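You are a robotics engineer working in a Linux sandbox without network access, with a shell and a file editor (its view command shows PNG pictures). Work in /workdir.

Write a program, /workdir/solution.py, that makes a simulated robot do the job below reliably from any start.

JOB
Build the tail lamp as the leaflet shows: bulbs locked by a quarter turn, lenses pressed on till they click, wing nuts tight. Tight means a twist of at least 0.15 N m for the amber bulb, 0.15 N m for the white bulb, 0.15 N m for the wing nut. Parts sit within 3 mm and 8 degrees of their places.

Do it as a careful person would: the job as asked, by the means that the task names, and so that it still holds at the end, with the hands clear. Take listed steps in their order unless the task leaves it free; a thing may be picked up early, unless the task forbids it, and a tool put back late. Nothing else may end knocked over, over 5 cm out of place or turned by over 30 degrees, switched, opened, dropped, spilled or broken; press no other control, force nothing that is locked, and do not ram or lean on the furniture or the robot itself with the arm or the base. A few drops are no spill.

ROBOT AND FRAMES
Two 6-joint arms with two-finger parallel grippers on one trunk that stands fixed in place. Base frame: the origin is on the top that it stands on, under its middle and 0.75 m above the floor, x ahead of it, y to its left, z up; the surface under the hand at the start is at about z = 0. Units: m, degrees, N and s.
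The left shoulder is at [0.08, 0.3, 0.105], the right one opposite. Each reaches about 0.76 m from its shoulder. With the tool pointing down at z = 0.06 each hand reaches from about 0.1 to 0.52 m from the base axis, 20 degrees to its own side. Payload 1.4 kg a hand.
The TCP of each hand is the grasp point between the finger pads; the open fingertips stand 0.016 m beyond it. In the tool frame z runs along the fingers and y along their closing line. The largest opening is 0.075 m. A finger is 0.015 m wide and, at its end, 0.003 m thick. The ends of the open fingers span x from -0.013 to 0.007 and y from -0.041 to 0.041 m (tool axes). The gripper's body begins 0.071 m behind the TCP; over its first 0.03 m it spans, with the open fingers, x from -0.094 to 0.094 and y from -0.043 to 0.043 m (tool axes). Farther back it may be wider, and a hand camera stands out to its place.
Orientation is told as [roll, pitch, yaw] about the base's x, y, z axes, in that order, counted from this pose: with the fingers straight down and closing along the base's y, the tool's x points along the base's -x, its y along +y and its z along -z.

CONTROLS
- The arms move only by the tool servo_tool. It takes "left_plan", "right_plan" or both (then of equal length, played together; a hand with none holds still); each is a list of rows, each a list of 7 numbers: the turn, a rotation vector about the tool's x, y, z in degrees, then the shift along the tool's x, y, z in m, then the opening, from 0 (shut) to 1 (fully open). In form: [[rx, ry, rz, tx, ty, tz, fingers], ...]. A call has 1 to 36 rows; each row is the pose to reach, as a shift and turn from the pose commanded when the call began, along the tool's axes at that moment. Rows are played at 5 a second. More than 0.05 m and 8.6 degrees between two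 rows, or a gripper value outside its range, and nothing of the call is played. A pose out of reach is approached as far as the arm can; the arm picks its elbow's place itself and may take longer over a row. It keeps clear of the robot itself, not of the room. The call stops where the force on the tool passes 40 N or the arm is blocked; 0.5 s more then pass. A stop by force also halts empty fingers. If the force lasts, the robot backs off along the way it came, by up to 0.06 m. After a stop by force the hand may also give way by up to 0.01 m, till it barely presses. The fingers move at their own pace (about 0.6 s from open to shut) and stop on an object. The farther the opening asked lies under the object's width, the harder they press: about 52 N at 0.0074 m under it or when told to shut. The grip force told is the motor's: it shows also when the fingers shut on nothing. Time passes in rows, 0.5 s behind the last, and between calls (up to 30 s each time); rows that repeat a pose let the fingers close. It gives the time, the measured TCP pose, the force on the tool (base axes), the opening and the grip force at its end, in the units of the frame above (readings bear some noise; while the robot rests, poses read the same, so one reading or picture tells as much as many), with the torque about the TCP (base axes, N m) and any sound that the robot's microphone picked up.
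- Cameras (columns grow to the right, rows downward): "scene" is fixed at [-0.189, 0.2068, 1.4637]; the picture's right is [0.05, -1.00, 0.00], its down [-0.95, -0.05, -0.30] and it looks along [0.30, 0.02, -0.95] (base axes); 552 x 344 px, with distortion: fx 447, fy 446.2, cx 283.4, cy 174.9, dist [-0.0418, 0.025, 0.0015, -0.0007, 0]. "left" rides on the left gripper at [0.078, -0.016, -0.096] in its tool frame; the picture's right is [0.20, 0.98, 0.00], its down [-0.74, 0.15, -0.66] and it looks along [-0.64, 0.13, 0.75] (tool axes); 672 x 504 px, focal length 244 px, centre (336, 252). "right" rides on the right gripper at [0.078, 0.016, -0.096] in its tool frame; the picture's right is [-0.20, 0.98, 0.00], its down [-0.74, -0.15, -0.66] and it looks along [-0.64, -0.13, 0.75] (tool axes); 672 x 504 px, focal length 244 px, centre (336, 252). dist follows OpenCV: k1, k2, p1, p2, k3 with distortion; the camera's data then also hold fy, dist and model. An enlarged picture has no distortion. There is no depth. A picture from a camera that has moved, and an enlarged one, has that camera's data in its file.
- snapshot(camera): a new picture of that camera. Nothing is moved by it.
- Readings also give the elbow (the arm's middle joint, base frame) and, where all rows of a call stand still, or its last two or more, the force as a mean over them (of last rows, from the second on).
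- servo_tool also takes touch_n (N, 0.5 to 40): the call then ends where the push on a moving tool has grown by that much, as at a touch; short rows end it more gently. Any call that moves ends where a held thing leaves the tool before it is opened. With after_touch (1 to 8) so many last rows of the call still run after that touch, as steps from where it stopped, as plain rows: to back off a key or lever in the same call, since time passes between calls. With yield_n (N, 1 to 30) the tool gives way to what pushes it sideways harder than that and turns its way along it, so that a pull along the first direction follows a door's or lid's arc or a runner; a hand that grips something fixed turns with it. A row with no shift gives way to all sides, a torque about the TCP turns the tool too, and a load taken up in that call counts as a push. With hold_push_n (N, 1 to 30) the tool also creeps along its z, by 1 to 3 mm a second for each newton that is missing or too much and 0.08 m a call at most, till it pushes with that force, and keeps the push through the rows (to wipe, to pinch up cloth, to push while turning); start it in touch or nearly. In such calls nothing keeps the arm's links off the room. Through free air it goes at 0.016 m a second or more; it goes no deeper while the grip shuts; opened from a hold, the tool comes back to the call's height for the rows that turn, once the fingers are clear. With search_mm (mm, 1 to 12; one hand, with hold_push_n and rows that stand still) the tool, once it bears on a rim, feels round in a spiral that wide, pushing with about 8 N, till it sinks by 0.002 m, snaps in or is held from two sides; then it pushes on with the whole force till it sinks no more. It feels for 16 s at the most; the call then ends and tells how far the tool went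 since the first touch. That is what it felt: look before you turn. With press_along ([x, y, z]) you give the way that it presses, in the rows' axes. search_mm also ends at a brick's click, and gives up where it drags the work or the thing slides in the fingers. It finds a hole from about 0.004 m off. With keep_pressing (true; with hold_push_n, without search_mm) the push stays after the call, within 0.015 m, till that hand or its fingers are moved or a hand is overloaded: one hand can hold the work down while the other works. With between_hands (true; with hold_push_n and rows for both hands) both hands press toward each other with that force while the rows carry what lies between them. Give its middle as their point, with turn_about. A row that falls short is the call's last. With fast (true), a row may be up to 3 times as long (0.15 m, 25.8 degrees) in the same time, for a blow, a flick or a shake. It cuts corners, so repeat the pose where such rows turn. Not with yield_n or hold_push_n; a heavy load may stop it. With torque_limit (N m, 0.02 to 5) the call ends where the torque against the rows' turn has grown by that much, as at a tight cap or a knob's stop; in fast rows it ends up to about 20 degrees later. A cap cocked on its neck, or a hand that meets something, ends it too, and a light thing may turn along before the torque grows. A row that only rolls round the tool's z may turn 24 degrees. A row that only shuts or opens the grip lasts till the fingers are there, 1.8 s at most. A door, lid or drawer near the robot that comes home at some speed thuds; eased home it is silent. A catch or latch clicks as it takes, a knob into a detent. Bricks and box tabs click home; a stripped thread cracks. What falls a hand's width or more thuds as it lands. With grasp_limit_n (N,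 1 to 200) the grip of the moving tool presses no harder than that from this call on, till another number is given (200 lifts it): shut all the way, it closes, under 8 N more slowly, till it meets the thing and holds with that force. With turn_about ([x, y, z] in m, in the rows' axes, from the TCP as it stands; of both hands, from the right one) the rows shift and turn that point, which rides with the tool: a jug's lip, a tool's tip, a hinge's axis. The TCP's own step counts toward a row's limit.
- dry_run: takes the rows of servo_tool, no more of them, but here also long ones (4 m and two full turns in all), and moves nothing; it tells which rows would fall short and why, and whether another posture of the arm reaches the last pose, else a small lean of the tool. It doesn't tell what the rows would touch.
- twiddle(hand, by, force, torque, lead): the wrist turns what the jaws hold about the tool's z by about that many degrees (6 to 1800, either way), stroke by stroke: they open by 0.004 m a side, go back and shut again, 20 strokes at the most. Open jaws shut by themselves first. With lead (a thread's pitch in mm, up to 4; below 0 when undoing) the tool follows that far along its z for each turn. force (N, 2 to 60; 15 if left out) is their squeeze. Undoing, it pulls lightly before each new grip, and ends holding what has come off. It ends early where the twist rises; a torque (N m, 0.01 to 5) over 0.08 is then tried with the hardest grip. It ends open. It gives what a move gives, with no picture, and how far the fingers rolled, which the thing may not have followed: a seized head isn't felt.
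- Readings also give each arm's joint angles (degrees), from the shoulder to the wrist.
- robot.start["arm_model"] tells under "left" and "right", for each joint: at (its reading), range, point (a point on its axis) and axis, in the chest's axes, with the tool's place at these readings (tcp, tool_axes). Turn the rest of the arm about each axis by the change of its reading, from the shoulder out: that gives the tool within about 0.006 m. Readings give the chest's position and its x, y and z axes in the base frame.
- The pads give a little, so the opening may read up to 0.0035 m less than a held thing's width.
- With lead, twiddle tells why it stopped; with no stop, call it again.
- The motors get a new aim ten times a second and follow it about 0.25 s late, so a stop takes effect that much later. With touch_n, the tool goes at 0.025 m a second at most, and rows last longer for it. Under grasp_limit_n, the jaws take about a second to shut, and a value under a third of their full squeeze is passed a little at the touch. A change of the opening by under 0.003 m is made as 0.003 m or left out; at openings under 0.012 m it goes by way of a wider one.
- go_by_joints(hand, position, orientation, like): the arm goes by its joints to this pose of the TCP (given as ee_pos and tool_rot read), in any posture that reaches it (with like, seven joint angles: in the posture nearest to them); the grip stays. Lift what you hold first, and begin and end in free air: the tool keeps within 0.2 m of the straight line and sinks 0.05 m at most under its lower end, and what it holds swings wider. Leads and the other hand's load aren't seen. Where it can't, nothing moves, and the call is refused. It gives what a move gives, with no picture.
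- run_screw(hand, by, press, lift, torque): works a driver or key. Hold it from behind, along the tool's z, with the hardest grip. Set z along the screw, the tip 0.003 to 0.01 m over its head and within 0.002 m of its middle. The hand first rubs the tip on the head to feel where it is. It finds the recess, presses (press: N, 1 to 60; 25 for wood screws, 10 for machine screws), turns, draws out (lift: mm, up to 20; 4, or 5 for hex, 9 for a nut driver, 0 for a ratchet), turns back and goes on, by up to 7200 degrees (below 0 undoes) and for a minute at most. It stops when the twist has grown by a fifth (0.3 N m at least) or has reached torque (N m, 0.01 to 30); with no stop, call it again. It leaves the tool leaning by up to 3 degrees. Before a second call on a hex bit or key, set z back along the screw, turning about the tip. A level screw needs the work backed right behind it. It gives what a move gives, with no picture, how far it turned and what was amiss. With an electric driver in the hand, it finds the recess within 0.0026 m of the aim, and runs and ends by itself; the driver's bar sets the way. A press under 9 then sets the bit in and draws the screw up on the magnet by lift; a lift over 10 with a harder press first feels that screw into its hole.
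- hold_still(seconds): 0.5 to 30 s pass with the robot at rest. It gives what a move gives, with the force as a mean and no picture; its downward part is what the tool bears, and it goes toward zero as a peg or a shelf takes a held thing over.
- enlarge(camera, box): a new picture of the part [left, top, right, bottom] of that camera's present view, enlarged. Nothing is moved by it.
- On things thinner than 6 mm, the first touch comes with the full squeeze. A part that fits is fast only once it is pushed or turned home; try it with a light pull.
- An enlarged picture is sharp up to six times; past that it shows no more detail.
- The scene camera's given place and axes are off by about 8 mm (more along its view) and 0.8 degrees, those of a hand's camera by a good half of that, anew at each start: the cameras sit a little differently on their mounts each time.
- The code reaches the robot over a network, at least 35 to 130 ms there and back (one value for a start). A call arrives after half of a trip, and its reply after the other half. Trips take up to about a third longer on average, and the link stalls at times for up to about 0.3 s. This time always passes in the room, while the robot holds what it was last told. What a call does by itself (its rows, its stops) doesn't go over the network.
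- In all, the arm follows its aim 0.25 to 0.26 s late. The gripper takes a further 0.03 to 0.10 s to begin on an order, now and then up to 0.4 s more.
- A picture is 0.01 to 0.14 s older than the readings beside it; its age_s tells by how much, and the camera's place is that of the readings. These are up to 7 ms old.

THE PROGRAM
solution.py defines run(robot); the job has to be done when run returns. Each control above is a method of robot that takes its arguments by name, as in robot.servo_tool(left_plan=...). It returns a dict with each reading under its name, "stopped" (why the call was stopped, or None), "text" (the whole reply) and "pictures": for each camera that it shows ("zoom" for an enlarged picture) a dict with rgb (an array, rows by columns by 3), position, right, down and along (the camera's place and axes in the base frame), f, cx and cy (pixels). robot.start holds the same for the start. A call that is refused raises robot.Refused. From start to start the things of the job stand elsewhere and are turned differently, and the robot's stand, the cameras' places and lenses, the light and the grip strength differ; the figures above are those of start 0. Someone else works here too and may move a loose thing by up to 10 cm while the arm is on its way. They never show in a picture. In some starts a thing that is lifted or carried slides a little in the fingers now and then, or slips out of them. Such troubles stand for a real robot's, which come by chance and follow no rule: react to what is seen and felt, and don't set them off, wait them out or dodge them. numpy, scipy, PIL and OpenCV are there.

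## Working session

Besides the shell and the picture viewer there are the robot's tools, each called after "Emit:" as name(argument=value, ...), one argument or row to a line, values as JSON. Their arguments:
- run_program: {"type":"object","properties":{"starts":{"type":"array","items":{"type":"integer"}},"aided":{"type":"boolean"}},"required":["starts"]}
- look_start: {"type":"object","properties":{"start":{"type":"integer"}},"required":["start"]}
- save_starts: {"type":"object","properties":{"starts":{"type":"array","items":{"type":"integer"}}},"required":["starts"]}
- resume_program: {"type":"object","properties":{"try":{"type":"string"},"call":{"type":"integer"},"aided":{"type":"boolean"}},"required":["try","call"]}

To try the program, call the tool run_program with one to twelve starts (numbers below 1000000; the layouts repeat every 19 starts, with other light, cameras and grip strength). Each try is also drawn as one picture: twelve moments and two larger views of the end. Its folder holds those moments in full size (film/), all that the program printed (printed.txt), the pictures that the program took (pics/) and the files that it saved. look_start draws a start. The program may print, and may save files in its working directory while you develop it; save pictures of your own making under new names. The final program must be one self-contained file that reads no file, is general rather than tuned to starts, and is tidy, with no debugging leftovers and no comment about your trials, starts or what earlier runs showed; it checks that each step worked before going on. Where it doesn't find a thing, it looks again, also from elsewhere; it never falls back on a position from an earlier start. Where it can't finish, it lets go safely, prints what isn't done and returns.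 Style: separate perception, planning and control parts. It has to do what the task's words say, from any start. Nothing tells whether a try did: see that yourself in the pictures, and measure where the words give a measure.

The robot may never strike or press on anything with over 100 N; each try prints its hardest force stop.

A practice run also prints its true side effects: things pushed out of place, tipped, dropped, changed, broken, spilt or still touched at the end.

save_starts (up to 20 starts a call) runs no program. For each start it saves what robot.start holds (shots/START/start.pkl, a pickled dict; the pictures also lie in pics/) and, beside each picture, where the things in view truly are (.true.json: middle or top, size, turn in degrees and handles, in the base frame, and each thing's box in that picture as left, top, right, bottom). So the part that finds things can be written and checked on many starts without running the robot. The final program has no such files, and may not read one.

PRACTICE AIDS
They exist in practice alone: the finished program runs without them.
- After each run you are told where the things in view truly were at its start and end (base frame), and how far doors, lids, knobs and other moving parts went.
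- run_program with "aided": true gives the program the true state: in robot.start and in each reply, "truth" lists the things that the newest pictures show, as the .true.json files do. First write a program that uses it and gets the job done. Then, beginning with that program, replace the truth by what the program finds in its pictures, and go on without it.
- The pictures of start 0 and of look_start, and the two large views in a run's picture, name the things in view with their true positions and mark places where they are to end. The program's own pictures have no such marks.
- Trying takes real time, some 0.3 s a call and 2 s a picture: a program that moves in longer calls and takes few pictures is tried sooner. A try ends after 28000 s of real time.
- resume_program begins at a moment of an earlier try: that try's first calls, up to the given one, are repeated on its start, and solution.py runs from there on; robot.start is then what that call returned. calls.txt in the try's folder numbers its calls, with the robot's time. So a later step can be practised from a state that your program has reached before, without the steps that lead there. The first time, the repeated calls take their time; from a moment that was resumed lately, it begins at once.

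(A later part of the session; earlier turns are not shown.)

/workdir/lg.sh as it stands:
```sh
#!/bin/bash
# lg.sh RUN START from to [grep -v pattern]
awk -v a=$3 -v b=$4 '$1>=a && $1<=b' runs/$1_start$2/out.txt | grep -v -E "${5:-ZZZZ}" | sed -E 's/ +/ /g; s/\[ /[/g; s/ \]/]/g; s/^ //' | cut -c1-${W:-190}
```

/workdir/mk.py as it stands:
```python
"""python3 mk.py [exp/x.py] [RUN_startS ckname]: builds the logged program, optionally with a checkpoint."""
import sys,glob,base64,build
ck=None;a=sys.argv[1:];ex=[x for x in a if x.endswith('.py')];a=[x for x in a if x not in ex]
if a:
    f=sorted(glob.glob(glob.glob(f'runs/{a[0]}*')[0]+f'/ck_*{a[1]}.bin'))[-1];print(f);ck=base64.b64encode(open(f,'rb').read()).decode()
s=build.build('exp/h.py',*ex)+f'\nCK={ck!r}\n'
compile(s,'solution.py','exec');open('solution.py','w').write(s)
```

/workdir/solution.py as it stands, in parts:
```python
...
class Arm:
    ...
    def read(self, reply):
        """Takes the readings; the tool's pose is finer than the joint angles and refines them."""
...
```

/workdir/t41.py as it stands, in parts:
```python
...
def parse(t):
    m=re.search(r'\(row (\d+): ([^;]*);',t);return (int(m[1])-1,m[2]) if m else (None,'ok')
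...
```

Emit:
run_program(
  starts=[56,62,65,61],
)

```text
start 56: the program ran to its end; ended at 741 s after 334 calls; force stops 0; side effects: none; picture: runs/046_start56/film.png
truly, at the start (base frame, m): lens seal middle [0.29, 0.071, 0.014], turned -45.0 degrees; reflector middle [0.103, -0.027, 0.007], turned -141.0 degrees; reflector middle [0.375, -0.294, 0.007], turned 154.0 degrees; reflector middle [0.137, -0.146, 0.007], turned 48.0 degrees; wire guard middle [0.464, -0.113, 0.032], turned -48.0 degrees; amber bulb middle [0.055, 0.031, 0.011], turned -135.0 degrees; white bulb middle [0.053, 0.14, 0.011], turned -163.0 degrees; white bulb middle [0.187, 0.184, 0.011], turned 61.0 degrees; amber lens middle [0.39, -0.393, 0.026], turned 59.0 degrees; red lens middle [0.584, -0.282, 0.026], turned -162.0 degrees; white lens middle [0.46, -0.262, 0.026], turned -153.0 degrees; wing nut middle [0.164, -0.27, 0.007], turned -108.0 degrees; wing nut middle [0.289, -0.253, 0.007], turned -90.0 degrees; tail lamp leaflet middle [0.47, 0.094, 0.133], turned -45.0 degrees
truly, at the end (base frame, m): lens seal middle [0.29, 0.071, 0.014], turned -45.0 degrees; reflector middle [0.103, -0.027, 0.007], turned -141.0 degrees; reflector middle [0.375, -0.294, 0.007], turned 154.0 degrees; reflector middle [0.137, -0.146, 0.007], turned 48.0 degrees; wire guard middle [0.464, -0.113, 0.032], turned -48.0 degrees; amber bulb middle [0.055, 0.031, 0.011], turned -135.0 degrees; white bulb middle [0.053, 0.14, 0.011], turned -163.0 degrees; white bulb middle [0.187, 0.184, 0.011], turned 61.0 degrees; amber lens middle [0.39, -0.393, 0.026], turned 59.0 degrees; red lens middle [0.584, -0.282, 0.026], turned -162.0 degrees; white lens middle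 [0.46, -0.262, 0.026], turned -153.0 degrees; wing nut middle [0.264, -0.231, 0.009], turned -162.0 degrees; cross pin middle [0.619, -0.505, 0.015], turned -45.0 degrees
DONE

start 62: the program ran to its end; ended at 470 s after 236 calls; force stops 0; side effects: none; picture: runs/046_start62/film.png
truly, at the start (base frame, m): lens seal middle [0.454, 0.209, 0.014], turned -91.0 degrees; reflector middle [0.165, 0.123, 0.007], turned 87.0 degrees; reflector middle [0.321, 0.507, 0.007], turned 5.0 degrees; reflector middle [0.242, 0.158, 0.007], turned 99.0 degrees; wire guard middle [0.499, -0.256, 0.032], turned -96.0 degrees; white bulb middle [0.331, 0.327, 0.011], turned -69.0 degrees; white bulb middle [0.412, 0.445, 0.011], turned -20.0 degrees; amber lens middle [0.106, -0.08, 0.026], turned 150.0 degrees; red lens middle [0.267, -0.345, 0.026], turned -17.0 degrees; white lens middle [0.335, -0.126, 0.026], turned -98.0 degrees; wing nut middle [0.238, 0.017, 0.007], turned 139.0 degrees; wing nut middle [0.184, 0.039, 0.007], turned -133.0 degrees; slider block middle [0.42, -0.445, 0.009], turned -90.0 degrees; slider block middle [0.36, -0.445, 0.009], turned -90.0 degrees; cross pin middle [0.281, -0.445, 0.015], turned -90.0 degrees; tail lamp leaflet middle [0.606, 0.178, 0.133], turned -92.0 degrees
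truly, at the end (base frame, m): lens seal middle [0.454, 0.209, 0.014], turned -91.0 degrees; reflector middle [0.165, 0.123, 0.007], turned 87.0 degrees; reflector middle [0.321, 0.507, 0.007], turned 5.0 degrees; reflector middle [0.242, 0.158, 0.007], turned 99.0 degrees; wire guard middle [0.499, -0.256, 0.032], turned -96.0 degrees; amber bulb middle [0.201, 0.439, 0.011], turned 83.0 degrees; white bulb middle [0.331, 0.327, 0.011], turned -69.0 degrees; white bulb middle [0.412, 0.445, 0.011], turned -20.0 degrees; amber lens middle [0.106, -0.08, 0.026], turned 150.0 degrees; red lens middle [0.267, -0.345, 0.026], turned -17.0 degrees; white lens middle [0.335, -0.126, 0.026], turned -98.0 degrees; wing nut middle [0.215, -0.035, 0.007], turned 137.0 degrees; wing nut middle [0.162, 0.028, 0.009], turned 131.0 degrees; rubber boot middle [0.28, -0.55, 0.025], turned -90.0 degrees; cross pin middle [0.281, -0.445, 0.015], turned -90.0 degrees; slider block middle [0.36, -0.445, 0.009], turned -90.0 degrees
DONE

start 65: the program ran to its end; ended at 556 s after 264 calls; force stops 0; side effects: none; picture: runs/046_start65/film.png
truly, at the start (base frame, m): lens seal middle [0.455, 0.095, 0.014], turned -90.0 degrees; reflector middle [0.436, 0.363, 0.007], turned 153.0 degrees; reflector middle [0.214, 0.102, 0.007], turned -19.0 degrees; reflector middle [0.216, -0.015, 0.007], turned 85.0 degrees; wire guard middle [0.43, -0.166, 0.032], turned -86.0 degrees; amber bulb middle [0.125, 0.237, 0.011], turned 166.0 degrees; white bulb middle [0.288, 0.33, 0.011], turned 77.0 degrees; white bulb middle [0.37, 0.239, 0.011], turned 92.0 degrees; amber lens middle [0.213, -0.44, 0.026], turned 136.0 degrees; red lens middle [0.407, -0.361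, 0.026], turned -158.0 degrees; white lens middle [0.319, -0.26, 0.026], turned -32.0 degrees; wing nut middle [0.157, -0.087, 0.007], turned -161.0 degrees; wing nut middle [0.238, -0.072, 0.007], turned 19.0 degrees; slider block middle [0.42, -0.545, 0.009], turned -90.0 degrees; slider block middle [0.36, -0.545, 0.009], turned -90.0 degrees; cross pin middle [0.281, -0.545, 0.015], turned -90.0 degrees
truly, at the end (base frame, m): lens seal middle [0.455, 0.095, 0.014], turned -90.0 degrees; reflector middle [0.436, 0.363, 0.007], turned 153.0 degrees; reflector middle [0.214, 0.102, 0.007], turned -19.0 degrees; reflector middle [0.216, -0.015, 0.007], turned 85.0 degrees; wire guard middle [0.43, -0.166, 0.032], turned -86.0 degrees; amber bulb middle [0.125, 0.237, 0.011], turned 166.0 degrees; white bulb middle [0.288, 0.33, 0.011], turned 77.0 degrees; white bulb middle [0.37, 0.239, 0.011], turned 92.0 degrees; amber lens middle [0.213, -0.44, 0.026], turned 136.0 degrees; red lens middle [0.407, -0.361, 0.026], turned -158.0 degrees; white lens middle [0.318, -0.354, 0.026], turned -34.0 degrees; wing nut middle [0.177, 0.261, 0.009], turned -53.0 degrees; wing nut middle [0.212, -0.209, 0.009], turned 26.0 degrees; cross pin middle [0.281, -0.545, 0.015], turned -90.0 degrees; rubber boot middle [0.28, -0.65, 0.025], turned -90.0 degrees; slider block middle [0.36, -0.545, 0.009], turned -90.0 degrees
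DONE

start 61: the program ran to its end; ended at 597 s after 338 calls; force stops 0; side effects: none; picture: runs/046_start61/film.png
truly, at the start (base frame, m): lens seal middle [0.455, 0.195, 0.014], turned -90.0 degrees; reflector middle [0.376, 0.28, 0.007], turned 146.0 degrees; reflector middle [0.111, 0.023, 0.007], turned 127.0 degrees; reflector middle [0.169, 0.102, 0.007], turned 70.0 degrees; wire guard middle [0.445, -0.063, 0.032], turned -96.0 degrees; amber bulb middle [0.193, 0.227, 0.011], turned 152.0 degrees; white bulb middle [0.33, 0.375, 0.027], turned -90.0 degrees; white bulb middle [0.441, 0.396, 0.011], turned 93.0 degrees; amber lens middle [0.231, -0.156, 0.026], turned 92.0 degrees; red lens middle [0.44, -0.288, 0.026], turned -5.0 degrees; white lens middle [0.342, -0.177, 0.026], turned -115.0 degrees; wing nut middle [0.226, -0.054, 0.007], turned -28.0 degrees; wing nut middle [0.153, -0.153, 0.007], turned -46.0 degrees; slider block middle [0.42, -0.445, 0.009], turned -90.0 degrees; slider block middle [0.36, -0.445, 0.009], turned -90.0 degrees; cross pin middle [0.281, -0.445, 0.015], turned -90.0 degrees
truly, at the end (base frame, m): lens seal middle [0.455, 0.195, 0.014], turned -90.0 degrees; reflector middle [0.376, 0.28, 0.007], turned 146.0 degrees; reflector middle [0.111, 0.023, 0.007], turned 127.0 degrees; reflector middle [0.169, 0.102, 0.007], turned 70.0 degrees; wire guard middle [0.445, -0.063, 0.032], turned -96.0 degrees; amber bulb middle [0.193, 0.227, 0.011], turned 152.0 degrees; white bulb middle [0.33, 0.375, 0.027], turned -90.0 degrees; white bulb middle [0.441, 0.396, 0.011], turned 93.0 degrees; amber lens middle [0.231, -0.156, 0.026], turned 92.0 degrees; red lens middle [0.44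, -0.288, 0.026], turned -5.0 degrees; white lens middle [0.342, -0.177, 0.026], turned -115.0 degrees; wing nut middle [0.201, -0.038, 0.007], turned -30.0 degrees; wing nut middle [0.222, 0.053, 0.009], turned 89.0 degrees; rubber boot middle [0.28, -0.55, 0.025], turned -90.0 degrees; cross pin middle [0.281, -0.445, 0.015], turned -90.0 degrees; slider block middle [0.36, -0.445, 0.009], turned -90.0 degrees
DONE
```

```bash
cd /workdir && python3 sm.py 046; python3 t58.py 046 | cut -c1-190
```

```text
56(L18) [survey] 93shove 97<<servo_tool left hand out of reach, approached as far as the arm can: row 19 (row 19: the arm would meet the 97:come_down:the arm could not follow 110shove 217shove 229shove 240search wing nut[-27 320shove END 334 740.7s rss350 real672
61(L4) [survey] 120<<servo_tool stopped in row 3 (right hand): the held thing left the tool; the commanded pose is now the measu 120:put_down:stopped in row 3 (right hand): the held thing left the tool; 129search wing nut[ -9 294shove 305search wing nut[-10 END 338 596.5s rss360 real550
62(L5) [survey] 90:come_down:the wing nut is not where it was 99search wing nut[-92 132shove 143shove 154shove 165shove 176shove 187shove 198shove 210shove 222shove END 236 469.8s rss363 real491
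65(L8) [survey] 120<<servo_tool stopped in row 6 (right hand): the held thing left the tool; the commanded pose is now the measu 120:sink:stopped in row 6 (right hand): the held thing left the tool; 126search wing nut[-14 158shove 170search wing nut[-13 180search white lens[  184shove 187:come_down:the wing nut is not where it was 193shove 204shove 215shove 226shove 237shove 253shove 256:come_down:the wing nut is not where it was END 264 555.8s rss354 real557
046 61 268 g9 z 16.6 plan 17.9 F2.4 sl1.4 w 30.7 mv [ 0.5  0.2 -0.3] 144 0.57 [ 0.17 -11.58 -0.54 -0.48 0.74 0.54] |  0.34 0.53 ok
046 62 111 g9 z 16.1 plan 17.9 F2.8 sl0.8 w 31.1 mv [-0.2 -0.3 -0.1] 134 0.94 [-0.08 -0.03 0.35 -0.9 0.35 -0.21] |  0.73 0.77 ok
046 65 108 g9 z 17.0 plan 17.9 F3.0 sl0.8 w 30.1 mv [ 0.5 -0.2  0. ] 137 0.86 [ -9.44 -15.4 -0.42 0.19 0.14 0.54] |  0.48 0.49  row 6 (right hand): the held thin
046 56 196 g11 z 17.5 plan 18.1 F4.5 sl1.3 w 30.1 mv [ 1.  -0.1 -0.2] 138 0.46 [ 9.15 15.84 -0.38 -0.23 1.97 0.71] |  0.2 0.5 ok
046 56 300 g11 z 17.3 plan 18.1 F4.9 sl1.5 w 31.2 mv [1.  0.2 0. ] 144 0.48 [ -8.09 -15.13 -0.07 -0.37 1.56 0.52] |  0.32 0.55 ok
046 61 105 g11 z 16.8 plan 18.1 F5.2 sl1.1 w 30.2 mv [-0.9  0.9  0. ] 137 0.79 [ 9.19 15.86 -0.1 -0.24 -0.28 -0.07] |  0.48 0.47  row 3 (right hand): the held thin
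046 65 137 g11 z 18.7 plan 18.1 F3.6 sl1.5 w 30.7 mv [ 0.1 -0.1 -0.1] 133 0.83 [-0.05 -0.17 -1.2 1.57 -1.87 0.87] |  0.48 0.47 ok
046 61 245 g12 z 19.6 plan 18.0 F4.2 sl2.1 w 31.0 mv [ 1.4  0.9 -0.2] 145 0.61 [ 1.82 -3.93 0.53 0.3 0.62 0.03] |  0.68 0.64 ok
046 56 255 g13 z 17.6 plan 18.0 F4.8 sl1.5 w 31.0 mv [0.7 0.8 0. ] 142 0.81 [-0.22 0.31 -0.31 -0.25 -0.19 0.02] |  0.67 0.69 ok
046 61 317 g13 z 16.8 plan 18.0 F2.8 sl1.1 w 30.2 mv [ 1.3  0.2 -0.1] 145 0.83 [ 0.46 18.74 0. -0.67 0.44 0.12] |  0.48 0.5 ok
046 56 145 g15 z 17.0 plan 17.0 F5.4 sl1.6 w 30.4 mv [ 2.7 -0.4 -0.1] 147 0.77 [ 1.21 16.88 -0.36 -2.57 4.6 -0.22] |  0.34 0.34 ok
046 61 87 g15 z 16.2 plan 17.0 F4.1 sl1.3 w 31.0 mv [-0.1 -0.1  0. ] 145 0.77 [-0.11 0.06 0.35 -0.03 0.04 0.07] |  0.76 0.81 ok
046 61 186 g15 z 16.0 plan 17.0 F3.4 sl1.3 w 30.4 mv [ 0.5  0.3 -0.1] 149 0.6 [-8.37 14.49 -0.54 -0.86 0.35 0.28] |  0.25 0.47 ok
046 65 89 g15 z 16.1 plan 17.0 F3.9 sl1.3 w 31.0 mv [0.6 0.1 0. ] 142 0.75 [-0.16 0.62 0.53 0.29 1.46 -0.14] |  0.71 0.74 ok
046 56 173 g16 z 17.6 plan 18.2 F2.5 sl1.3 w 30.4 mv [-0.2  0.4  0. ] 148 0.74 [16.21 8.4 0.67 1.31 0.37 0.08] |  0.52 0.48 ok
046 56 278 g16 z 17.3 plan 18.2 F3.0 sl1.2 w 30.4 mv [ 0.2 -1.6 -0.2] 140 0.82 [-16.44 -9.68 0.15 -0.39 0.87 -0.11] |  0.47 0.26 ok
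046 61 141 g16 z 20.6 plan 18.2 F1.7 sl1.6 w 31.0 mv [ 0.   0.2 -0.3] 140 0.71 [-0.49 -0.49 0.21 0.43 -0.26 0.41] |  0.69 0.46 ok
046 61 162 g16 z 18.1 plan 18.2 F3.7 sl1.3 w 30.6 mv [0.3 0.2 0. ] 142 0.51 [-8.88 14.43 1.01 1.63 -1.58 0.66] |  0.2 0.52 ok
046 61 209 g16 z 18.9 plan 18.2 F5.0 sl1.7 w 30.6 mv [ 0.6 -0.8 -0.1] 148 0.69 [ 8.7 15.44 0.06 0.83 0.08 -0.02] |  0.48 0.55 ok
046 61 227 g16 z 18.9 plan 18.2 F3.6 sl1.6 w 31.2 mv [ 0.6  0.3 -0.2] 139 0.8 [ 9.86 -15.52 -0.05 0.41 -0.82 0.1 ] |  0.37 0.33 ok
```

```bash
cd /workdir && W=230 ./lg.sh 046 61 100 140 'settle|xxxx' | cut -c1-230 | head -50; echo; W=230 ./lg.sh 046 65 104 135 'settle|xxxx' | cut -c1-230 | head -40
```

```text
102 165.0 put_down right [87.8 -23.5 -23.5 -165.2 -129. 6.5] -> None
102 165.0 ST put_down r tcp [-171.4 -142.8 52.3] w 43.0 slack [0.2 -1.4 -1. 0.7 0.6 0.1] F [0.9 -0.4 -3.3] T [0.03 -0.04 0.03]
102 165.0 >> examine wing nut[-171 -137 7] right HOP wing nut[-171 -137 7] right g11 final=False cost 9.6 to [17. 17. 89. -90. -137. 2.] q [69. -16. 146. 21. -3. 8.]
104 166.6 fit housing 82 0.9 [-0.04 -0.05 0.01 -0.23 0.07 0.1]
104 166.6 fit amber_lens 105 0.95 [0. 0. 0.06 -0.1 -0.08 0.]
104 166.6 fit white_lens 76 0.86 [0. 0. -0.39 -0.23 -0.28 0.]
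104 166.6 fit reflector 116 0.81 [0. 0. 0. 0.12 -0.4 0.]
104 166.6 fit wing_nut 31 0.74 [0. 0. -6.12 0.8 -1.29 0.]
104 166.6 fit wing_nut 48 0.92 [0. 0. 0.37 0.77 -3.93 0.]
104 166.6 review . . -> ()
105 166.6 fit wing_nut 145 0.9 [10.84 14.94 5.82 0.61 0.2 0.06]
105 166.6 >> perform HOP wing nut[-169 -138 7] right g11 final=False cost 9.6 to [17. 17. 89. -90. -137. 2.] q [68. -16. 146. 21. -3. 8.] wing nut y0.126
108 171.4 fit wing_nut 137 0.79 [9.19 15.86 -0.1 -0.24 -0.28 -0.07]
112 177.4 sink right 0.004048 . -> 0.002975
112 177.4 ST sink r tcp [-173.5 -147.1 16.8] w 42.9 slack [0.2 1.1 0.2 -0.2 0.2 0.3] F [-1.3 -2.1 5.2] T [0.11 0.08 0.02]
112 177.4 come_down right wing nut[-170 -139 7] [-76. 132.5 20.4 -173.3 -144.9 18.1] 0.043 -> None
112 177.4 ST come_down r tcp [-173.5 -147.1 16.8] w 42.9 slack [0.2 1.1 0.2 -0.2 0.2 0.3] F [-1.3 -2.1 5.2] T [0.11 0.08 0.02]
113 179.4 close_on right wing nut[-170 -139 7] . 25 -> None
113 179.4 ST close_on r tcp [-174.4 -146.2 16.8] w 30.2 slack [0.2 1. 0.2 -0.1 -0.2 0.2] F [-1.4 -1.1 3.2] T [-0.04 0.04 0.01]
117 187.2 fit wing_nut 115 0.48 [0. 0.33 -0.03 0.34 0.22 -0.08]
117 187.2 fit wing_nut 115 0.47 [0.01 1.76 -0.05 0.3 0.19 0.09]
119 191.7 sink right 0.005 . -> 0.001648
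119 191.7 ST sink r tcp [-93.3 -137.5 24.4] w 30.1 slack [0.3 1.3 0.6 -0.6 -0.8 0.5] F [0.6 0.2 2.9] T [-0.11 0.1 0.03] load [16.8 17. 88.8 -89.9 -137.4 4.1] raw 9.9 rawtcp 30.1
120 193.9 << servo_tool stopped in row 3 (right hand): the held thing left the tool; the commanded pose is now the measured one
120 193.9 !! put_down stopped in row 3 (right hand): the held thing left the tool; the commanded pose is now the measured one
120 193.9 !! perform stopped in row 3 (right hand): the held thing left the tool; the commanded pose is now the measured one
120 193.9 >> recover wing nut y0.126
129 204.8 back_off right -> wing nut[-91 -137 11]
129 204.8 ST back_off r tcp [-79. -112.5 85.] w 42.6 slack [-0.7 1.1 -1.1 0.4 0.4 -0.8] F [-2.3 -4.9 -0.9] T [0.12 -0.05 -0.05]
129 204.8 >> search wing nut[-91 -137 8]
134 212.4 fit wing_nut 37 0.54 [0. 0. 5.55 1.66 -0.02 0.]
134 212.4 fit wing_nut 21 0.57 [0. 0. 4.24 -0.6 -0.81 0.]
134 212.4 fit wing_nut 28 0.0 [0. 0. 0. 0. 0. 0.]
134 212.4 fit wing_nut 24 0.17 [0. 0. -2.16 4.48 -1.67 0.]
134 212.4 fit wing_nut 22 0.14 [0. 0. 4.26 0.15 -0.2 0.]
134 212.4 fit wing_nut 19 0.42 [0. 0. 30.57 0.71 4.42 0.]
134 212.4 fit wing_nut 31 0.0 [0. 0. 0. 0. 0. 0.]
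134 212.4 fit wing_nut 14 0.0 [0. 0. -0.05 0.04 0.02 0.]
134 212.4 fit wing_nut 21 0.24 [0. 0. 0.34 0.28 -0.68 0.]
134 212.4 look_for wing nut (. .) . -> wing nut[-86 -141 7]
134 212.4 search -> True
134 212.4 >> examine wing nut[-177 -233 7] left HOP wing nut[-177 -233 7] left g16 final=False cost 10.4 to [-30. 110. -110. -134. -69. 6.] q [-77. 42. 71. 56. -18. 57.]
140 230.2 fit housing 0 0.0 [0. 0. 0. 0. 0. 0.]
140 230.2 fit amber_lens 155 0.97 [0. 0. -0.4 0.3 -3.49 0.]
140 230.2 fit white_lens 55 0.89 [0. 0. 0.03 1.81 -3.7 0.]
140 230.2 fit wing_nut 30 0.83 [0. 0. -0.23 0.34 -2.67 0.]
140 230.2 review . . -> ()

105 180.4 put_down right [87.8 -23.5 -23.5 -103. -75.4 6.5] -> None
105 180.4 ST put_down r tcp [-110.1 -89.6 52.3] w 43.1 slack [0.1 -1.1 -1.1 0.5 0.4 0.] F [-0.2 -0.4 -3.9] T [0.03 -0.07 0.05]
105 180.4 >> examine wing nut[-108 -84 7] right HOP wing nut[-108 -84 7] right g9 final=False cost 7.6 to [21. 6. 30. -149. -142. 2.] q [47. -22. 153. 15. 9. -11.]
107 182.1 fit housing 177 0.92 [0.1 -0. 0.06 -0.57 0.1 -0.15]
107 182.1 fit guard 265 0.75 [0. 0. -0.1 -0.29 -0.6 0.]
107 182.1 fit white_lens 83 0.98 [0. 0. -0.31 -0.46 0.97 0.]
107 182.1 fit reflector 61 0.87 [0. 0. 0. -0.2 -0.67 0.]
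107 182.1 fit wing_nut 29 0.83 [0. 0. 7.11 -2.56 0.85 0.]
107 182.1 fit wing_nut 37 0.81 [0. 0. 1.44 -0.29 0.25 0.]
107 182.1 review . . -> ()
108 182.1 fit wing_nut 148 0.89 [-7.07 -16.68 -8.13 -0.15 0.07 -0.11]
108 182.1 >> perform HOP wing nut[-111 -83 7] right g9 final=False cost 7.6 to [21. 6. 30. -148. -142. 2.] q [48. -23. 153. 15. 8. -9.] wing nut y0.126
111 187.6 fit wing_nut 137 0.86 [-9.44 -15.4 -0.42 0.19 0.14 0.54]
114 192.4 sink right 0.004358 . -> 0.002862
114 192.4 ST sink r tcp [-115.8 -90.3 17.] w 43.1 slack [0.3 0.8 0.3 0.2 -0.4 0.3] F [-1.4 -3.7 3.] T [0.05 -0.12 0.04]
114 192.4 come_down right wing nut[-111 -83 7] [-72.3 127.9 23.5 -115.4 -90.7 17.9] 0.043 -> None
114 192.4 ST come_down r tcp [-115.8 -90.3 17.] w 43.1 slack [0.3 0.8 0.3 0.2 -0.4 0.3] F [-1.4 -3.7 3.] T [0.05 -0.12 0.04]
115 194.3 close_on right wing nut[-111 -83 7] . 25 -> None
115 194.3 ST close_on r tcp [-115.3 -90.5 17.] w 30.1 slack [0.3 0.8 0.2 0.2 -0.2 0.3] F [0.8 -2.5 1.5] T [-0.01 0.05 0.03]
118 200.7 fit wing_nut 114 0.48 [0.23 0.16 0. 0.31 -0. -0.16]
118 200.7 fit wing_nut 114 0.49 [2.8 1.61 0.1 0.31 0.09 -0.36]
120 205.5 << servo_tool stopped in row 6 (right hand): the held thing left the tool; the commanded pose is now the measured one
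120 205.5 !! sink stopped in row 6 (right hand): the held thing left the tool; the commanded pose is now the measured one
120 205.5 !! put_down stopped in row 6 (right hand): the held thing left the tool; the commanded pose is now the measured one
120 205.5 !! perform stopped in row 6 (right hand): the held thing left the tool; the commanded pose is now the measured one
120 205.5 >> recover wing nut y0.126
126 212.7 back_off right -> wing nut[-147 -149 8]
126 212.7 ST back_off r tcp [-150.5 -141.5 49.5] w 42.8 slack [-0.1 -1.1 -0.8 0.8 -0.1 -0.1] F [0.7 0.1 -3.] T [0.08 -0.02 0.01]
126 212.7 >> search wing nut[-147 -149 8]
134 231.9 fit wing_nut 27 0.44 [0. 0. -2.72 -5.37 6.05 0.]
134 231.9 fit wing_nut 18 0.67 [0. 0. -10.13 0.76 4.78 0.]
134 231.9 fit wing_nut 24 0.79 [0. 0. -14.12 3.04 1.9 0.]
134 231.9 fit wing_nut 18 0.67 [0. 0. -18.86 6.56 3.32 0.]
134 231.9 fit wing_nut 0 0.0 [0. 0. 0. 0. 0. 0.]
134 231.9 fit wing_nut 0 0.0 [0. 0. 0. 0. 0. 0.]
134 231.9 fit wing_nut 0 0.0 [0. 0. 0. 0. 0. 0.]
134 231.9 fit wing_nut 0 0.0 [0. 0. 0. 0. 0. 0.]
134 231.9 fit wing_nut 0 0.0 [0. 0. 0. 0. 0. 0.]
134 231.9 fit wing_nut 0 0.0 [0. 0. 0. 0. 0. 0.]
134 231.9 look_for wing nut (. .) . -> wing nut[-149 -153 9]
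```

```bash
cd /workdir && rm -rf src_046 && cp -r src src_046 && python3 mk.py && python3 -c "import ast;ast.parse(open('solution.py').read())"
```

```text
(no output)
```

Emit:
run_program(
  starts=[70,71,72,73,74,76,77,78,79,80],
)

```text
start 70: the program ran to its end; ended at 1947 s after 1220 calls; force stops 0; side effects: none; picture: runs/047_start70/film.png
truly, at the start (base frame, m): lens seal middle [0.455, -0.005, 0.014], turned -90.0 degrees; reflector middle [0.227, 0.035, 0.007], turned -147.0 degrees; reflector middle [0.505, 0.234, 0.007], turned 65.0 degrees; reflector middle [0.19, -0.06, 0.007], turned -78.0 degrees; wire guard middle [0.412, -0.271, 0.032], turned -101.0 degrees; amber bulb middle [0.338, 0.297, 0.011], turned 37.0 degrees; white bulb middle [0.336, 0.214, 0.011], turned 165.0 degrees; white bulb middle [0.438, 0.142, 0.011], turned -56.0 degrees; amber lens middle [0.275, -0.445, 0.026], turned -48.0 degrees; red lens middle [0.454, -0.471, 0.026], turned -54.0 degrees; white lens middle [0.217, -0.338, 0.026], turned 89.0 degrees; wing nut middle [0.179, -0.155, 0.007], turned 115.0 degrees; wing nut middle [0.101, -0.152, 0.007], turned -105.0 degrees; tail lamp leaflet middle [0.61, -0.131, 0.133], turned -92.0 degrees; slider block middle [0.42, -0.645, 0.009], turned -90.0 degrees
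truly, at the end (base frame, m): wire guard middle [0.33, -0.119, 0.064], turned -90.0 degrees; amber lens middle [0.33, -0.058, 0.061], turned 0.0 degrees; red lens middle [0.33, -0.12, 0.061], turned 90.0 degrees; white lens middle [0.33, -0.182, 0.061], turned -90.0 degrees; wing nut middle [0.33, 0.006, 0.044], turned -145.0 degrees; wing nut middle [0.33, -0.246, 0.044], turned -92.0 degrees; cross pin middle [0.281, -0.645, 0.015], turned -90.0 degrees; slider block middle [0.36, -0.645, 0.009], turned -90.0 degrees; rubber boot middle [0.28, -0.75, 0.025], turned -90.0 degrees; pressure plate middle [0.265, 0.745, 0.01], turned -90.0 degrees; slider block middle [0.42, -0.645, 0.009], turned -90.0 degrees; boot band middle [0.4, -0.745, 0.005], turned -90.0 degrees
BUILT

start 71: the program ran to its end; ended at 1490 s after 903 calls; force stops 0; side effects: none; picture: runs/047_start71/film.png
truly, at the start (base frame, m): lens seal middle [0.455, 0.095, 0.014], turned -90.0 degrees; reflector middle [0.194, 0.026, 0.007], turned -50.0 degrees; reflector middle [0.289, 0.192, 0.007], turned 96.0 degrees; reflector middle [0.46, 0.285, 0.007], turned -150.0 degrees; wire guard middle [0.436, -0.162, 0.032], turned -81.0 degrees; amber bulb middle [0.122, 0.036, 0.011], turned -65.0 degrees; white bulb middle [0.225, 0.117, 0.011], turned -138.0 degrees; white bulb middle [0.386, 0.275, 0.027], turned -90.0 degrees; amber lens middle [0.186, -0.291, 0.026], turned -136.0 degrees; red lens middle [0.35, -0.409, 0.026], turned -77.0 degrees; white lens middle [0.342, -0.247, 0.026], turned 85.0 degrees; wing nut middle [0.177, -0.109, 0.007], turned -136.0 degrees; wing nut middle [0.233, -0.088, 0.007], turned 167.0 degrees; slider block middle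 [0.42, -0.545, 0.009], turned -90.0 degrees; slider block middle [0.36, -0.545, 0.009], turned -90.0 degrees; cross pin middle [0.281, -0.545, 0.015], turned -90.0 degrees
truly, at the end (base frame, m): wire guard middle [0.33, -0.019, 0.064], turned -90.0 degrees; amber lens middle [0.33, 0.042, 0.061], turned -90.0 degrees; red lens middle [0.33, -0.02, 0.061], turned 0.0 degrees; white lens middle [0.33, -0.082, 0.061], turned 180.0 degrees; wing nut middle [0.33, 0.106, 0.046], turned 89.0 degrees; wing nut middle [0.233, -0.088, 0.007], turned 167.0 degrees; cross pin middle [0.281, -0.545, 0.015], turned -90.0 degrees; rubber boot middle [0.28, -0.65, 0.025], turned -90.0 degrees; slider block middle [0.36, -0.545, 0.009], turned -90.0 degrees; slider block middle [0.42, -0.545, 0.009], turned -90.0 degrees; boot band middle [0.4, -0.645, 0.005], turned -90.0 degrees
STOPPED the place is out of reach 2

start 72: the program ran to its end; ended at 2214 s after 1383 calls; force stops 0; side effects: none; picture: runs/047_start72/film.png
truly, at the start (base frame, m): lens seal middle [0.455, 0.195, 0.014], turned -90.0 degrees; reflector middle [0.452, 0.335, 0.007], turned -126.0 degrees; reflector middle [0.128, 0.043, 0.007], turned -119.0 degrees; reflector middle [0.208, 0.145, 0.007], turned -7.0 degrees; wire guard middle [0.432, -0.105, 0.032], turned -94.0 degrees; amber bulb middle [0.286, 0.46, 0.011], turned 123.0 degrees; white bulb middle [0.342, 0.406, 0.011], turned 46.0 degrees; white bulb middle [0.412, 0.483, 0.011], turned 104.0 degrees; amber lens middle [0.155, -0.246, 0.026], turned 81.0 degrees; red lens middle [0.266, -0.242, 0.026], turned 73.0 degrees; white lens middle [0.227, -0.145, 0.026], turned -103.0 degrees; wing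 nut middle [0.239, -0.014, 0.007], turned 33.0 degrees; wing nut middle [0.175, -0.037, 0.007], turned 24.0 degrees; slider block middle [0.42, -0.445, 0.009], turned -90.0 degrees; slider block middle [0.36, -0.445, 0.009], turned -90.0 degrees; cross pin middle [0.281, -0.445, 0.015], turned -90.0 degrees
truly, at the end (base frame, m): lens seal middle [0.33, 0.08, 0.034], turned -90.0 degrees; wire guard middle [0.33, 0.08, 0.064], turned -90.0 degrees; amber lens middle [0.33, 0.142, 0.061], turned 90.0 degrees; red lens middle [0.33, 0.08, 0.061], turned -180.0 degrees; white lens middle [0.33, 0.018, 0.061], turned -90.0 degrees; wing nut middle [0.33, -0.046, 0.044], turned -115.0 degrees; wing nut middle [0.33, 0.206, 0.044], turned -136.0 degrees; rubber boot middle [0.28, -0.55, 0.025], turned -90.0 degrees; cross pin middle [0.281, -0.445, 0.015], turned -90.0 degrees; slider block middle [0.36, -0.445, 0.009], turned -90.0 degrees; boot band middle [0.4, -0.545, 0.005], turned -90.0 degrees; slider block middle [0.42, -0.445, 0.009], turned -90.0 degrees
BUILT

start 73: the program ran to its end; ended at 1899 s after 1183 calls; force stops 0; side effects: none; picture: runs/047_start73/film.png
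truly, at the start (base frame, m): lens seal middle [0.455, -0.005, 0.014], turned -90.0 degrees; reflector middle [0.326, 0.099, 0.007], turned -63.0 degrees; reflector middle [0.219, -0.048, 0.007], turned -99.0 degrees; reflector middle [0.146, -0.012, 0.007], turned 31.0 degrees; wire guard middle [0.464, -0.269, 0.032], turned -91.0 degrees; amber bulb middle [0.262, 0.221, 0.011], turned 96.0 degrees; white bulb middle [0.431, 0.292, 0.011], turned 30.0 degrees; white bulb middle [0.522, 0.195, 0.011], turned 18.0 degrees; amber lens middle [0.217, -0.477, 0.026], turned -94.0 degrees; red lens middle [0.387, -0.345, 0.026], turned -69.0 degrees; white lens middle [0.202, -0.322, 0.026], turned 1.0 degrees; wing nut middle [0.245, -0.265, 0.007], turned 178.0 degrees; tail lamp leaflet middle [0.603, -0.168, 0.133], turned -90.0 degrees; slider block middle [0.42, -0.645, 0.009], turned -90.0 degrees; cross pin middle [0.281, -0.645, 0.015], turned -90.0 degrees
truly, at the end (base frame, m): wire guard middle [0.33, -0.119, 0.064], turned -90.0 degrees; amber lens middle [0.33, -0.058, 0.061], turned -90.0 degrees; red lens middle [0.33, -0.12, 0.061], turned 0.0 degrees; white lens middle [0.33, -0.182, 0.061], turned 0.0 degrees; wing nut middle [0.33, -0.246, 0.044], turned -85.0 degrees; wing nut middle [0.33, 0.006, 0.044], turned 81.0 degrees; cross pin middle [0.281, -0.645, 0.015], turned -90.0 degrees; slider block middle [0.36, -0.645, 0.009], turned -90.0 degrees; rubber boot middle [0.28, -0.75, 0.025], turned -90.0 degrees; slider block middle [0.42, -0.645, 0.009], turned -90.0 degrees; boot band middle [0.4, -0.745, 0.005], turned -90.0 degrees
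BUILT

start 74: the program ran to its end; ended at 1847 s after 1148 calls; force stops 0; side effects: none; picture: runs/047_start74/film.png
truly, at the start (base frame, m): lens seal middle [0.455, 0.095, 0.014], turned -90.0 degrees; reflector middle [0.127, -0.094, 0.007], turned -162.0 degrees; reflector middle [0.479, 0.256, 0.007], turned -113.0 degrees; reflector middle [0.141, -0.012, 0.007], turned 15.0 degrees; wire guard middle [0.435, -0.196, 0.032], turned -86.0 degrees; amber bulb middle [0.243, 0.372, 0.011], turned 152.0 degrees; white bulb middle [0.322, 0.373, 0.011], turned 46.0 degrees; white bulb middle [0.398, 0.233, 0.011], turned -179.0 degrees; amber lens middle [0.305, -0.319, 0.026], turned -134.0 degrees; red lens middle [0.317, -0.466, 0.026], turned -62.0 degrees; white lens middle [0.194, -0.177, 0.026], turned -82.0 degrees; wing nut middle [0.254, -0.049, 0.009], turned -77.0 degrees; wing nut middle [0.209, -0.054, 0.007], turned 27.0 degrees; slider block middle [0.42, -0.545, 0.009], turned -90.0 degrees; slider block middle [0.36, -0.545, 0.009], turned -90.0 degrees; cross pin middle [0.281, -0.545, 0.015], turned -90.0 degrees
truly, at the end (base frame, m): wire guard middle [0.33, -0.02, 0.064], turned -90.0 degrees; amber lens middle [0.33, 0.042, 0.061], turned 0.0 degrees; red lens middle [0.33, -0.02, 0.061], turned 90.0 degrees; white lens middle [0.33, -0.082, 0.061], turned 0.0 degrees; wing nut middle [0.33, 0.106, 0.044], turned 37.0 degrees; wing nut middle [0.33, -0.146, 0.044], turned -84.0 degrees; cross pin middle [0.281, -0.545, 0.015], turned -90.0 degrees; rubber boot middle [0.28, -0.65, 0.025], turned -90.0 degrees; slider block middle [0.36, -0.545, 0.009], turned -90.0 degrees; slider block middle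 [0.42, -0.545, 0.009], turned -90.0 degrees; boot band middle [0.4, -0.645, 0.005], turned -90.0 degrees; pressure plate middle [0.265, 0.845, 0.01], turned -90.0 degrees
BUILT

start 76: the program ran to its end; ended at 1822 s after 1142 calls; force stops 0; side effects: none; picture: runs/047_start76/film.png
truly, at the start (base frame, m): lens seal middle [0.455, 0.395, 0.014], turned -90.0 degrees; reflector middle [0.351, 0.49, 0.007], turned -100.0 degrees; reflector middle [0.21, 0.266, 0.007], turned 179.0 degrees; wire guard middle [0.451, 0.079, 0.032], turned -80.0 degrees; amber bulb middle [0.094, 0.636, 0.011], turned 148.0 degrees; white bulb middle [0.311, 0.694, 0.011], turned 123.0 degrees; white bulb middle [0.43, 0.61, 0.011], turned 125.0 degrees; amber lens middle [0.164, 0.014, 0.026], turned 111.0 degrees; red lens middle [0.268, -0.103, 0.026], turned -57.0 degrees; white lens middle [0.278, 0.065, 0.026], turned -52.0 degrees; wing nut middle [0.231, 0.211, 0.007], turned -154.0 degrees; wing nut middle [0.149, 0.177, 0.007], turned -26.0 degrees; slider block middle [0.42, -0.245, 0.009], turned -90.0 degrees; boot band middle [0.4, -0.345, 0.005], turned -90.0 degrees; slider block middle [0.36, -0.245, 0.009], turned -90.0 degrees; rubber boot middle [0.28, -0.35, 0.025], turned -90.0 degrees
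truly, at the end (base frame, m): wire guard middle [0.33, 0.279, 0.064], turned -90.0 degrees; amber lens middle [0.33, 0.342, 0.061], turned 180.0 degrees; red lens middle [0.33, 0.28, 0.061], turned -90.0 degrees; white lens middle [0.33, 0.218, 0.061], turned -90.0 degrees; wing nut middle [0.33, 0.406, 0.044], turned -139.0 degrees; wing nut middle [0.33, 0.154, 0.044], turned 63.0 degrees; rubber boot middle [0.28, -0.35, 0.025], turned -90.0 degrees; striped drive cup middle [0.37, -0.695, 0.04], turned -90.0 degrees; boot band middle [0.4, -0.345, 0.005], turned -90.0 degrees; cross pin middle [0.281, -0.245, 0.015], turned -90.0 degrees; stub bearing middle [0.275, -0.79, 0.006], turned -90.0 degrees; slider block middle [0.36, -0.245, 0.009], turned -90.0 degrees; slider block middle [0.42, -0.245, 0.009], turned -90.0 degrees; drive shaft leaflet middle [0.619, -0.52, 0.133], turned -90.0 degrees
BUILT

start 77: the program ran to its end; ended at 1990 s after 1165 calls; force stops 0; side effects: none; picture: runs/047_start77/film.png
truly, at the start (base frame, m): lens seal middle [0.455, 0.095, 0.014], turned -90.0 degrees; reflector middle [0.107, -0.056, 0.007], turned -63.0 degrees; reflector middle [0.322, 0.381, 0.007], turned -118.0 degrees; reflector middle [0.207, 0.032, 0.007], turned 110.0 degrees; wire guard middle [0.421, -0.21, 0.032], turned -101.0 degrees; amber bulb middle [0.274, 0.275, 0.027], turned -90.0 degrees; white bulb middle [0.494, 0.259, 0.011], turned 89.0 degrees; amber lens middle [0.162, -0.299, 0.026], turned 66.0 degrees; red lens middle [0.433, -0.43, 0.026], turned 43.0 degrees; white lens middle [0.314, -0.313, 0.026], turned 123.0 degrees; wing nut middle [0.219, -0.086, 0.007], turned -176.0 degrees; wing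 nut middle [0.067, -0.141, 0.007], turned -7.0 degrees; slider block middle [0.42, -0.545, 0.009], turned -90.0 degrees; slider block middle [0.36, -0.545, 0.009], turned -90.0 degrees; tail lamp leaflet middle [0.599, -0.089, 0.133], turned -90.0 degrees; boot band middle [0.4, -0.645, 0.005], turned -90.0 degrees
truly, at the end (base frame, m): lens seal middle [0.329, -0.02, 0.034], turned -90.0 degrees; wire guard middle [0.33, -0.019, 0.064], turned -90.0 degrees; amber lens middle [0.33, 0.042, 0.061], turned 90.0 degrees; red lens middle [0.33, -0.02, 0.061], turned -180.0 degrees; white lens middle [0.33, -0.082, 0.061], turned 180.0 degrees; wing nut middle [0.33, 0.106, 0.044], turned -133.0 degrees; wing nut middle [0.33, -0.146, 0.044], turned -81.0 degrees; cross pin middle [0.281, -0.545, 0.015], turned -90.0 degrees; rubber boot middle [0.28, -0.65, 0.025], turned -90.0 degrees; slider block middle [0.36, -0.545, 0.009], turned -90.0 degrees; slider block middle [0.42, -0.545, 0.009], turned -90.0 degrees; boot band middle [0.4, -0.645, 0.005], turned -90.0 degrees; pressure plate middle [0.265, 0.845, 0.01], turned -90.0 degrees
BUILT

start 78: the program ran to its end; ended at 1881 s after 1194 calls; force stops 0; side effects: none; picture: runs/047_start78/film.png
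truly, at the start (base frame, m): lens seal middle [0.455, 0.095, 0.014], turned -90.0 degrees; reflector middle [0.472, 0.294, 0.007], turned -152.0 degrees; reflector middle [0.219, 0.032, 0.007], turned -160.0 degrees; reflector middle [0.382, 0.165, 0.007], turned 124.0 degrees; wire guard middle [0.344, -0.043, 0.032], turned 176.0 degrees; amber bulb middle [0.174, 0.108, 0.011], turned -84.0 degrees; white bulb middle [0.336, 0.311, 0.011], turned 62.0 degrees; white bulb middle [0.295, 0.225, 0.011], turned 157.0 degrees; amber lens middle [0.177, -0.285, 0.026], turned 30.0 degrees; red lens middle [0.414, -0.324, 0.026], turned 3.0 degrees; white lens middle [0.301, -0.213, 0.026], turned 164.0 degrees; wing nut middle [0.203, -0.115, 0.007], turned -90.0 degrees; wing nut middle [0.153, -0.144, 0.007], turned 166.0 degrees; slider block middle [0.42, -0.545, 0.009], turned -90.0 degrees; slider block middle [0.36, -0.545, 0.009], turned -90.0 degrees; tail lamp leaflet middle [0.61, -0.009, 0.133], turned -88.0 degrees
truly, at the end (base frame, m): wire guard middle [0.329, -0.02, 0.064], turned 90.0 degrees; amber lens middle [0.33, 0.042, 0.061], turned -90.0 degrees; red lens middle [0.33, -0.02, 0.061], turned 90.0 degrees; white lens middle [0.33, -0.082, 0.061], turned -90.0 degrees; wing nut middle [0.33, -0.146, 0.044], turned -108.0 degrees; wing nut middle [0.33, 0.106, 0.044], turned -135.0 degrees; cross pin middle [0.281, -0.545, 0.015], turned -90.0 degrees; rubber boot middle [0.28, -0.65, 0.025], turned -90.0 degrees; slider block middle [0.36, -0.545, 0.009], turned -90.0 degrees; slider block middle [0.42, -0.545, 0.009], turned -90.0 degrees; boot band middle [0.4, -0.645, 0.005], turned -90.0 degrees; pressure plate middle [0.265, 0.845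, 0.01], turned -90.0 degrees
BUILT

start 79: the program ran to its end; ended at 1991 s after 1257 calls; force stops 0; side effects: none; picture: runs/047_start79/film.png
truly, at the start (base frame, m): lens seal middle [0.455, 0.195, 0.014], turned -90.0 degrees; reflector middle [0.219, 0.283, 0.007], turned -137.0 degrees; reflector middle [0.386, 0.279, 0.007], turned 99.0 degrees; reflector middle [0.129, 0.121, 0.007], turned 43.0 degrees; wire guard middle [0.451, -0.15, 0.032], turned -106.0 degrees; amber bulb middle [0.252, 0.2, 0.011], turned -54.0 degrees; white bulb middle [0.387, 0.466, 0.011], turned 152.0 degrees; white bulb middle [0.549, 0.4, 0.011], turned 8.0 degrees; amber lens middle [0.144, -0.147, 0.026], turned 53.0 degrees; red lens middle [0.304, -0.352, 0.026], turned -9.0 degrees; white lens middle [0.255, -0.115, 0.026], turned -152.0 degrees; wing nut middle [0.209, 0.096, 0.007], turned 154.0 degrees; wing nut middle [0.126, -0.029, 0.007], turned 169.0 degrees; slider block middle [0.42, -0.445, 0.009], turned -90.0 degrees; slider block middle [0.36, -0.445, 0.009], turned -90.0 degrees; cross pin middle [0.281, -0.445, 0.015], turned -90.0 degrees
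truly, at the end (base frame, m): wire guard middle [0.33, 0.079, 0.064], turned 90.0 degrees; amber lens middle [0.33, 0.142, 0.061], turned 90.0 degrees; red lens middle [0.33, 0.08, 0.061], turned 90.0 degrees; white lens middle [0.33, 0.018, 0.061], turned -180.0 degrees; wing nut middle [0.33, -0.046, 0.044], turned 73.0 degrees; rubber boot middle [0.28, -0.55, 0.025], turned -90.0 degrees; cross pin middle [0.281, -0.445, 0.015], turned -90.0 degrees; slider block middle [0.36, -0.445, 0.009], turned -90.0 degrees; boot band middle [0.4, -0.545, 0.005], turned -90.0 degrees; slider block middle [0.42, -0.445, 0.009], turned -90.0 degrees
BUILT

start 80: the program ran to its end; ended at 1930 s after 1157 calls; force stops 0; side effects: none; picture: runs/047_start80/film.png
truly, at the start (base frame, m): lens seal middle [0.455, 0.195, 0.014], turned -90.0 degrees; reflector middle [0.376, 0.28, 0.007], turned 146.0 degrees; reflector middle [0.169, 0.102, 0.007], turned 70.0 degrees; wire guard middle [0.445, -0.063, 0.032], turned -96.0 degrees; amber bulb middle [0.193, 0.227, 0.011], turned 152.0 degrees; white bulb middle [0.33, 0.375, 0.027], turned -90.0 degrees; white bulb middle [0.441, 0.396, 0.011], turned 93.0 degrees; amber lens middle [0.231, -0.156, 0.026], turned 92.0 degrees; red lens middle [0.44, -0.288, 0.026], turned -5.0 degrees; white lens middle [0.342, -0.177, 0.026], turned -115.0 degrees; wing nut middle [0.153, -0.153, 0.007], turned -46.0 degrees; slider block middle [0.42, -0.445, 0.009], turned -90.0 degrees; slider block middle [0.36, -0.445, 0.009], turned -90.0 degrees; cross pin middle [0.281, -0.445, 0.015], turned -90.0 degrees; boot band middle [0.4, -0.545, 0.005], turned -90.0 degrees; tail lamp leaflet middle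 [0.614, 0.069, 0.133], turned -90.0 degrees
truly, at the end (base frame, m): wire guard middle [0.331, 0.079, 0.064], turned -90.0 degrees; amber lens middle [0.33, 0.142, 0.061], turned 180.0 degrees; red lens middle [0.33, 0.08, 0.061], turned 90.0 degrees; white lens middle [0.33, 0.018, 0.061], turned -90.0 degrees; wing nut middle [0.33, -0.046, 0.044], turned -82.0 degrees; rubber boot middle [0.28, -0.55, 0.025], turned -90.0 degrees; cross pin middle [0.281, -0.445, 0.015], turned -90.0 degrees; slider block middle [0.36, -0.445, 0.009], turned -90.0 degrees; boot band middle [0.4, -0.545, 0.005], turned -90.0 degrees; slider block middle [0.42, -0.445, 0.009], turned -90.0 degrees
BUILT
```

```bash
cd /workdir && python3 sm.py 047; ls runs/047_start79 | grep -v '^r0\|^r1\|^ck_'; ls runs/047_start79/film
```

```text
70(L13) [3@195] 201search reflector[17 [9@566] 608peck END 1220 1946.9s rss341 real2106
71(L14) [11@654] 844:stroke:the place is out of reach 851unseen 855:stroke:the place is out of reach 860:stroke:the place is out of reach 864unseen 868:stroke:the place is out of reach 873:stroke:the place is out of reach 877:stroke:the place is out of reach 881unseen 885:stroke:the place is out of reach 890:stroke:the place is out of reach 894:stroke:the place is out of reach 898:stroke:the place is out of reach STOPPED the place is out of reach END 903 1490.4s rss351 real1582
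72(L15) [6@408] 412shove [7@504] 512shove 525shove [9@659] 698peck 729peck END 1383 2214.3s rss362 real2337
73(L16) END 1183 1899.1s rss342 real2033
74(L17) END 1148 1846.5s rss354 real2021
76(L0) END 1142 1821.7s rss378 real1975
77(L1) [7@450] 450shove 472:perform:the place is out of reach [9@561] 591peck 615peck [12@901] 908shove 920search wing nut[-23 END 1165 1990.2s rss352 real2110
78(L2) [8@549] 593press_lens> right [9@595] 630peck 648peck END 1194 1880.9s rss351 real2053
79(L3) [11@643] 737:close_on:the fingers closed to 2 mm on the wing nut [12@910] 984peck 998peck 1031peck 1158:stroke:the place is out of reach END 1257 1990.6s rss363 real2116
80(L4) [8@452] 458search white lens[  523press_lens-> left END 1157 1930.3s rss361 real2022
calls.txt
film
film.png
out.txt
pics
printed.txt
rec.pkl
solution.py
00_0s.png
01_51s.png
02_136s.png
03_195s.png
04_301s.png
05_466s.png
06_711s.png
07_927s.png
08_1142s.png
09_1334s.png
10_1645s.png
11_1991s.png
```

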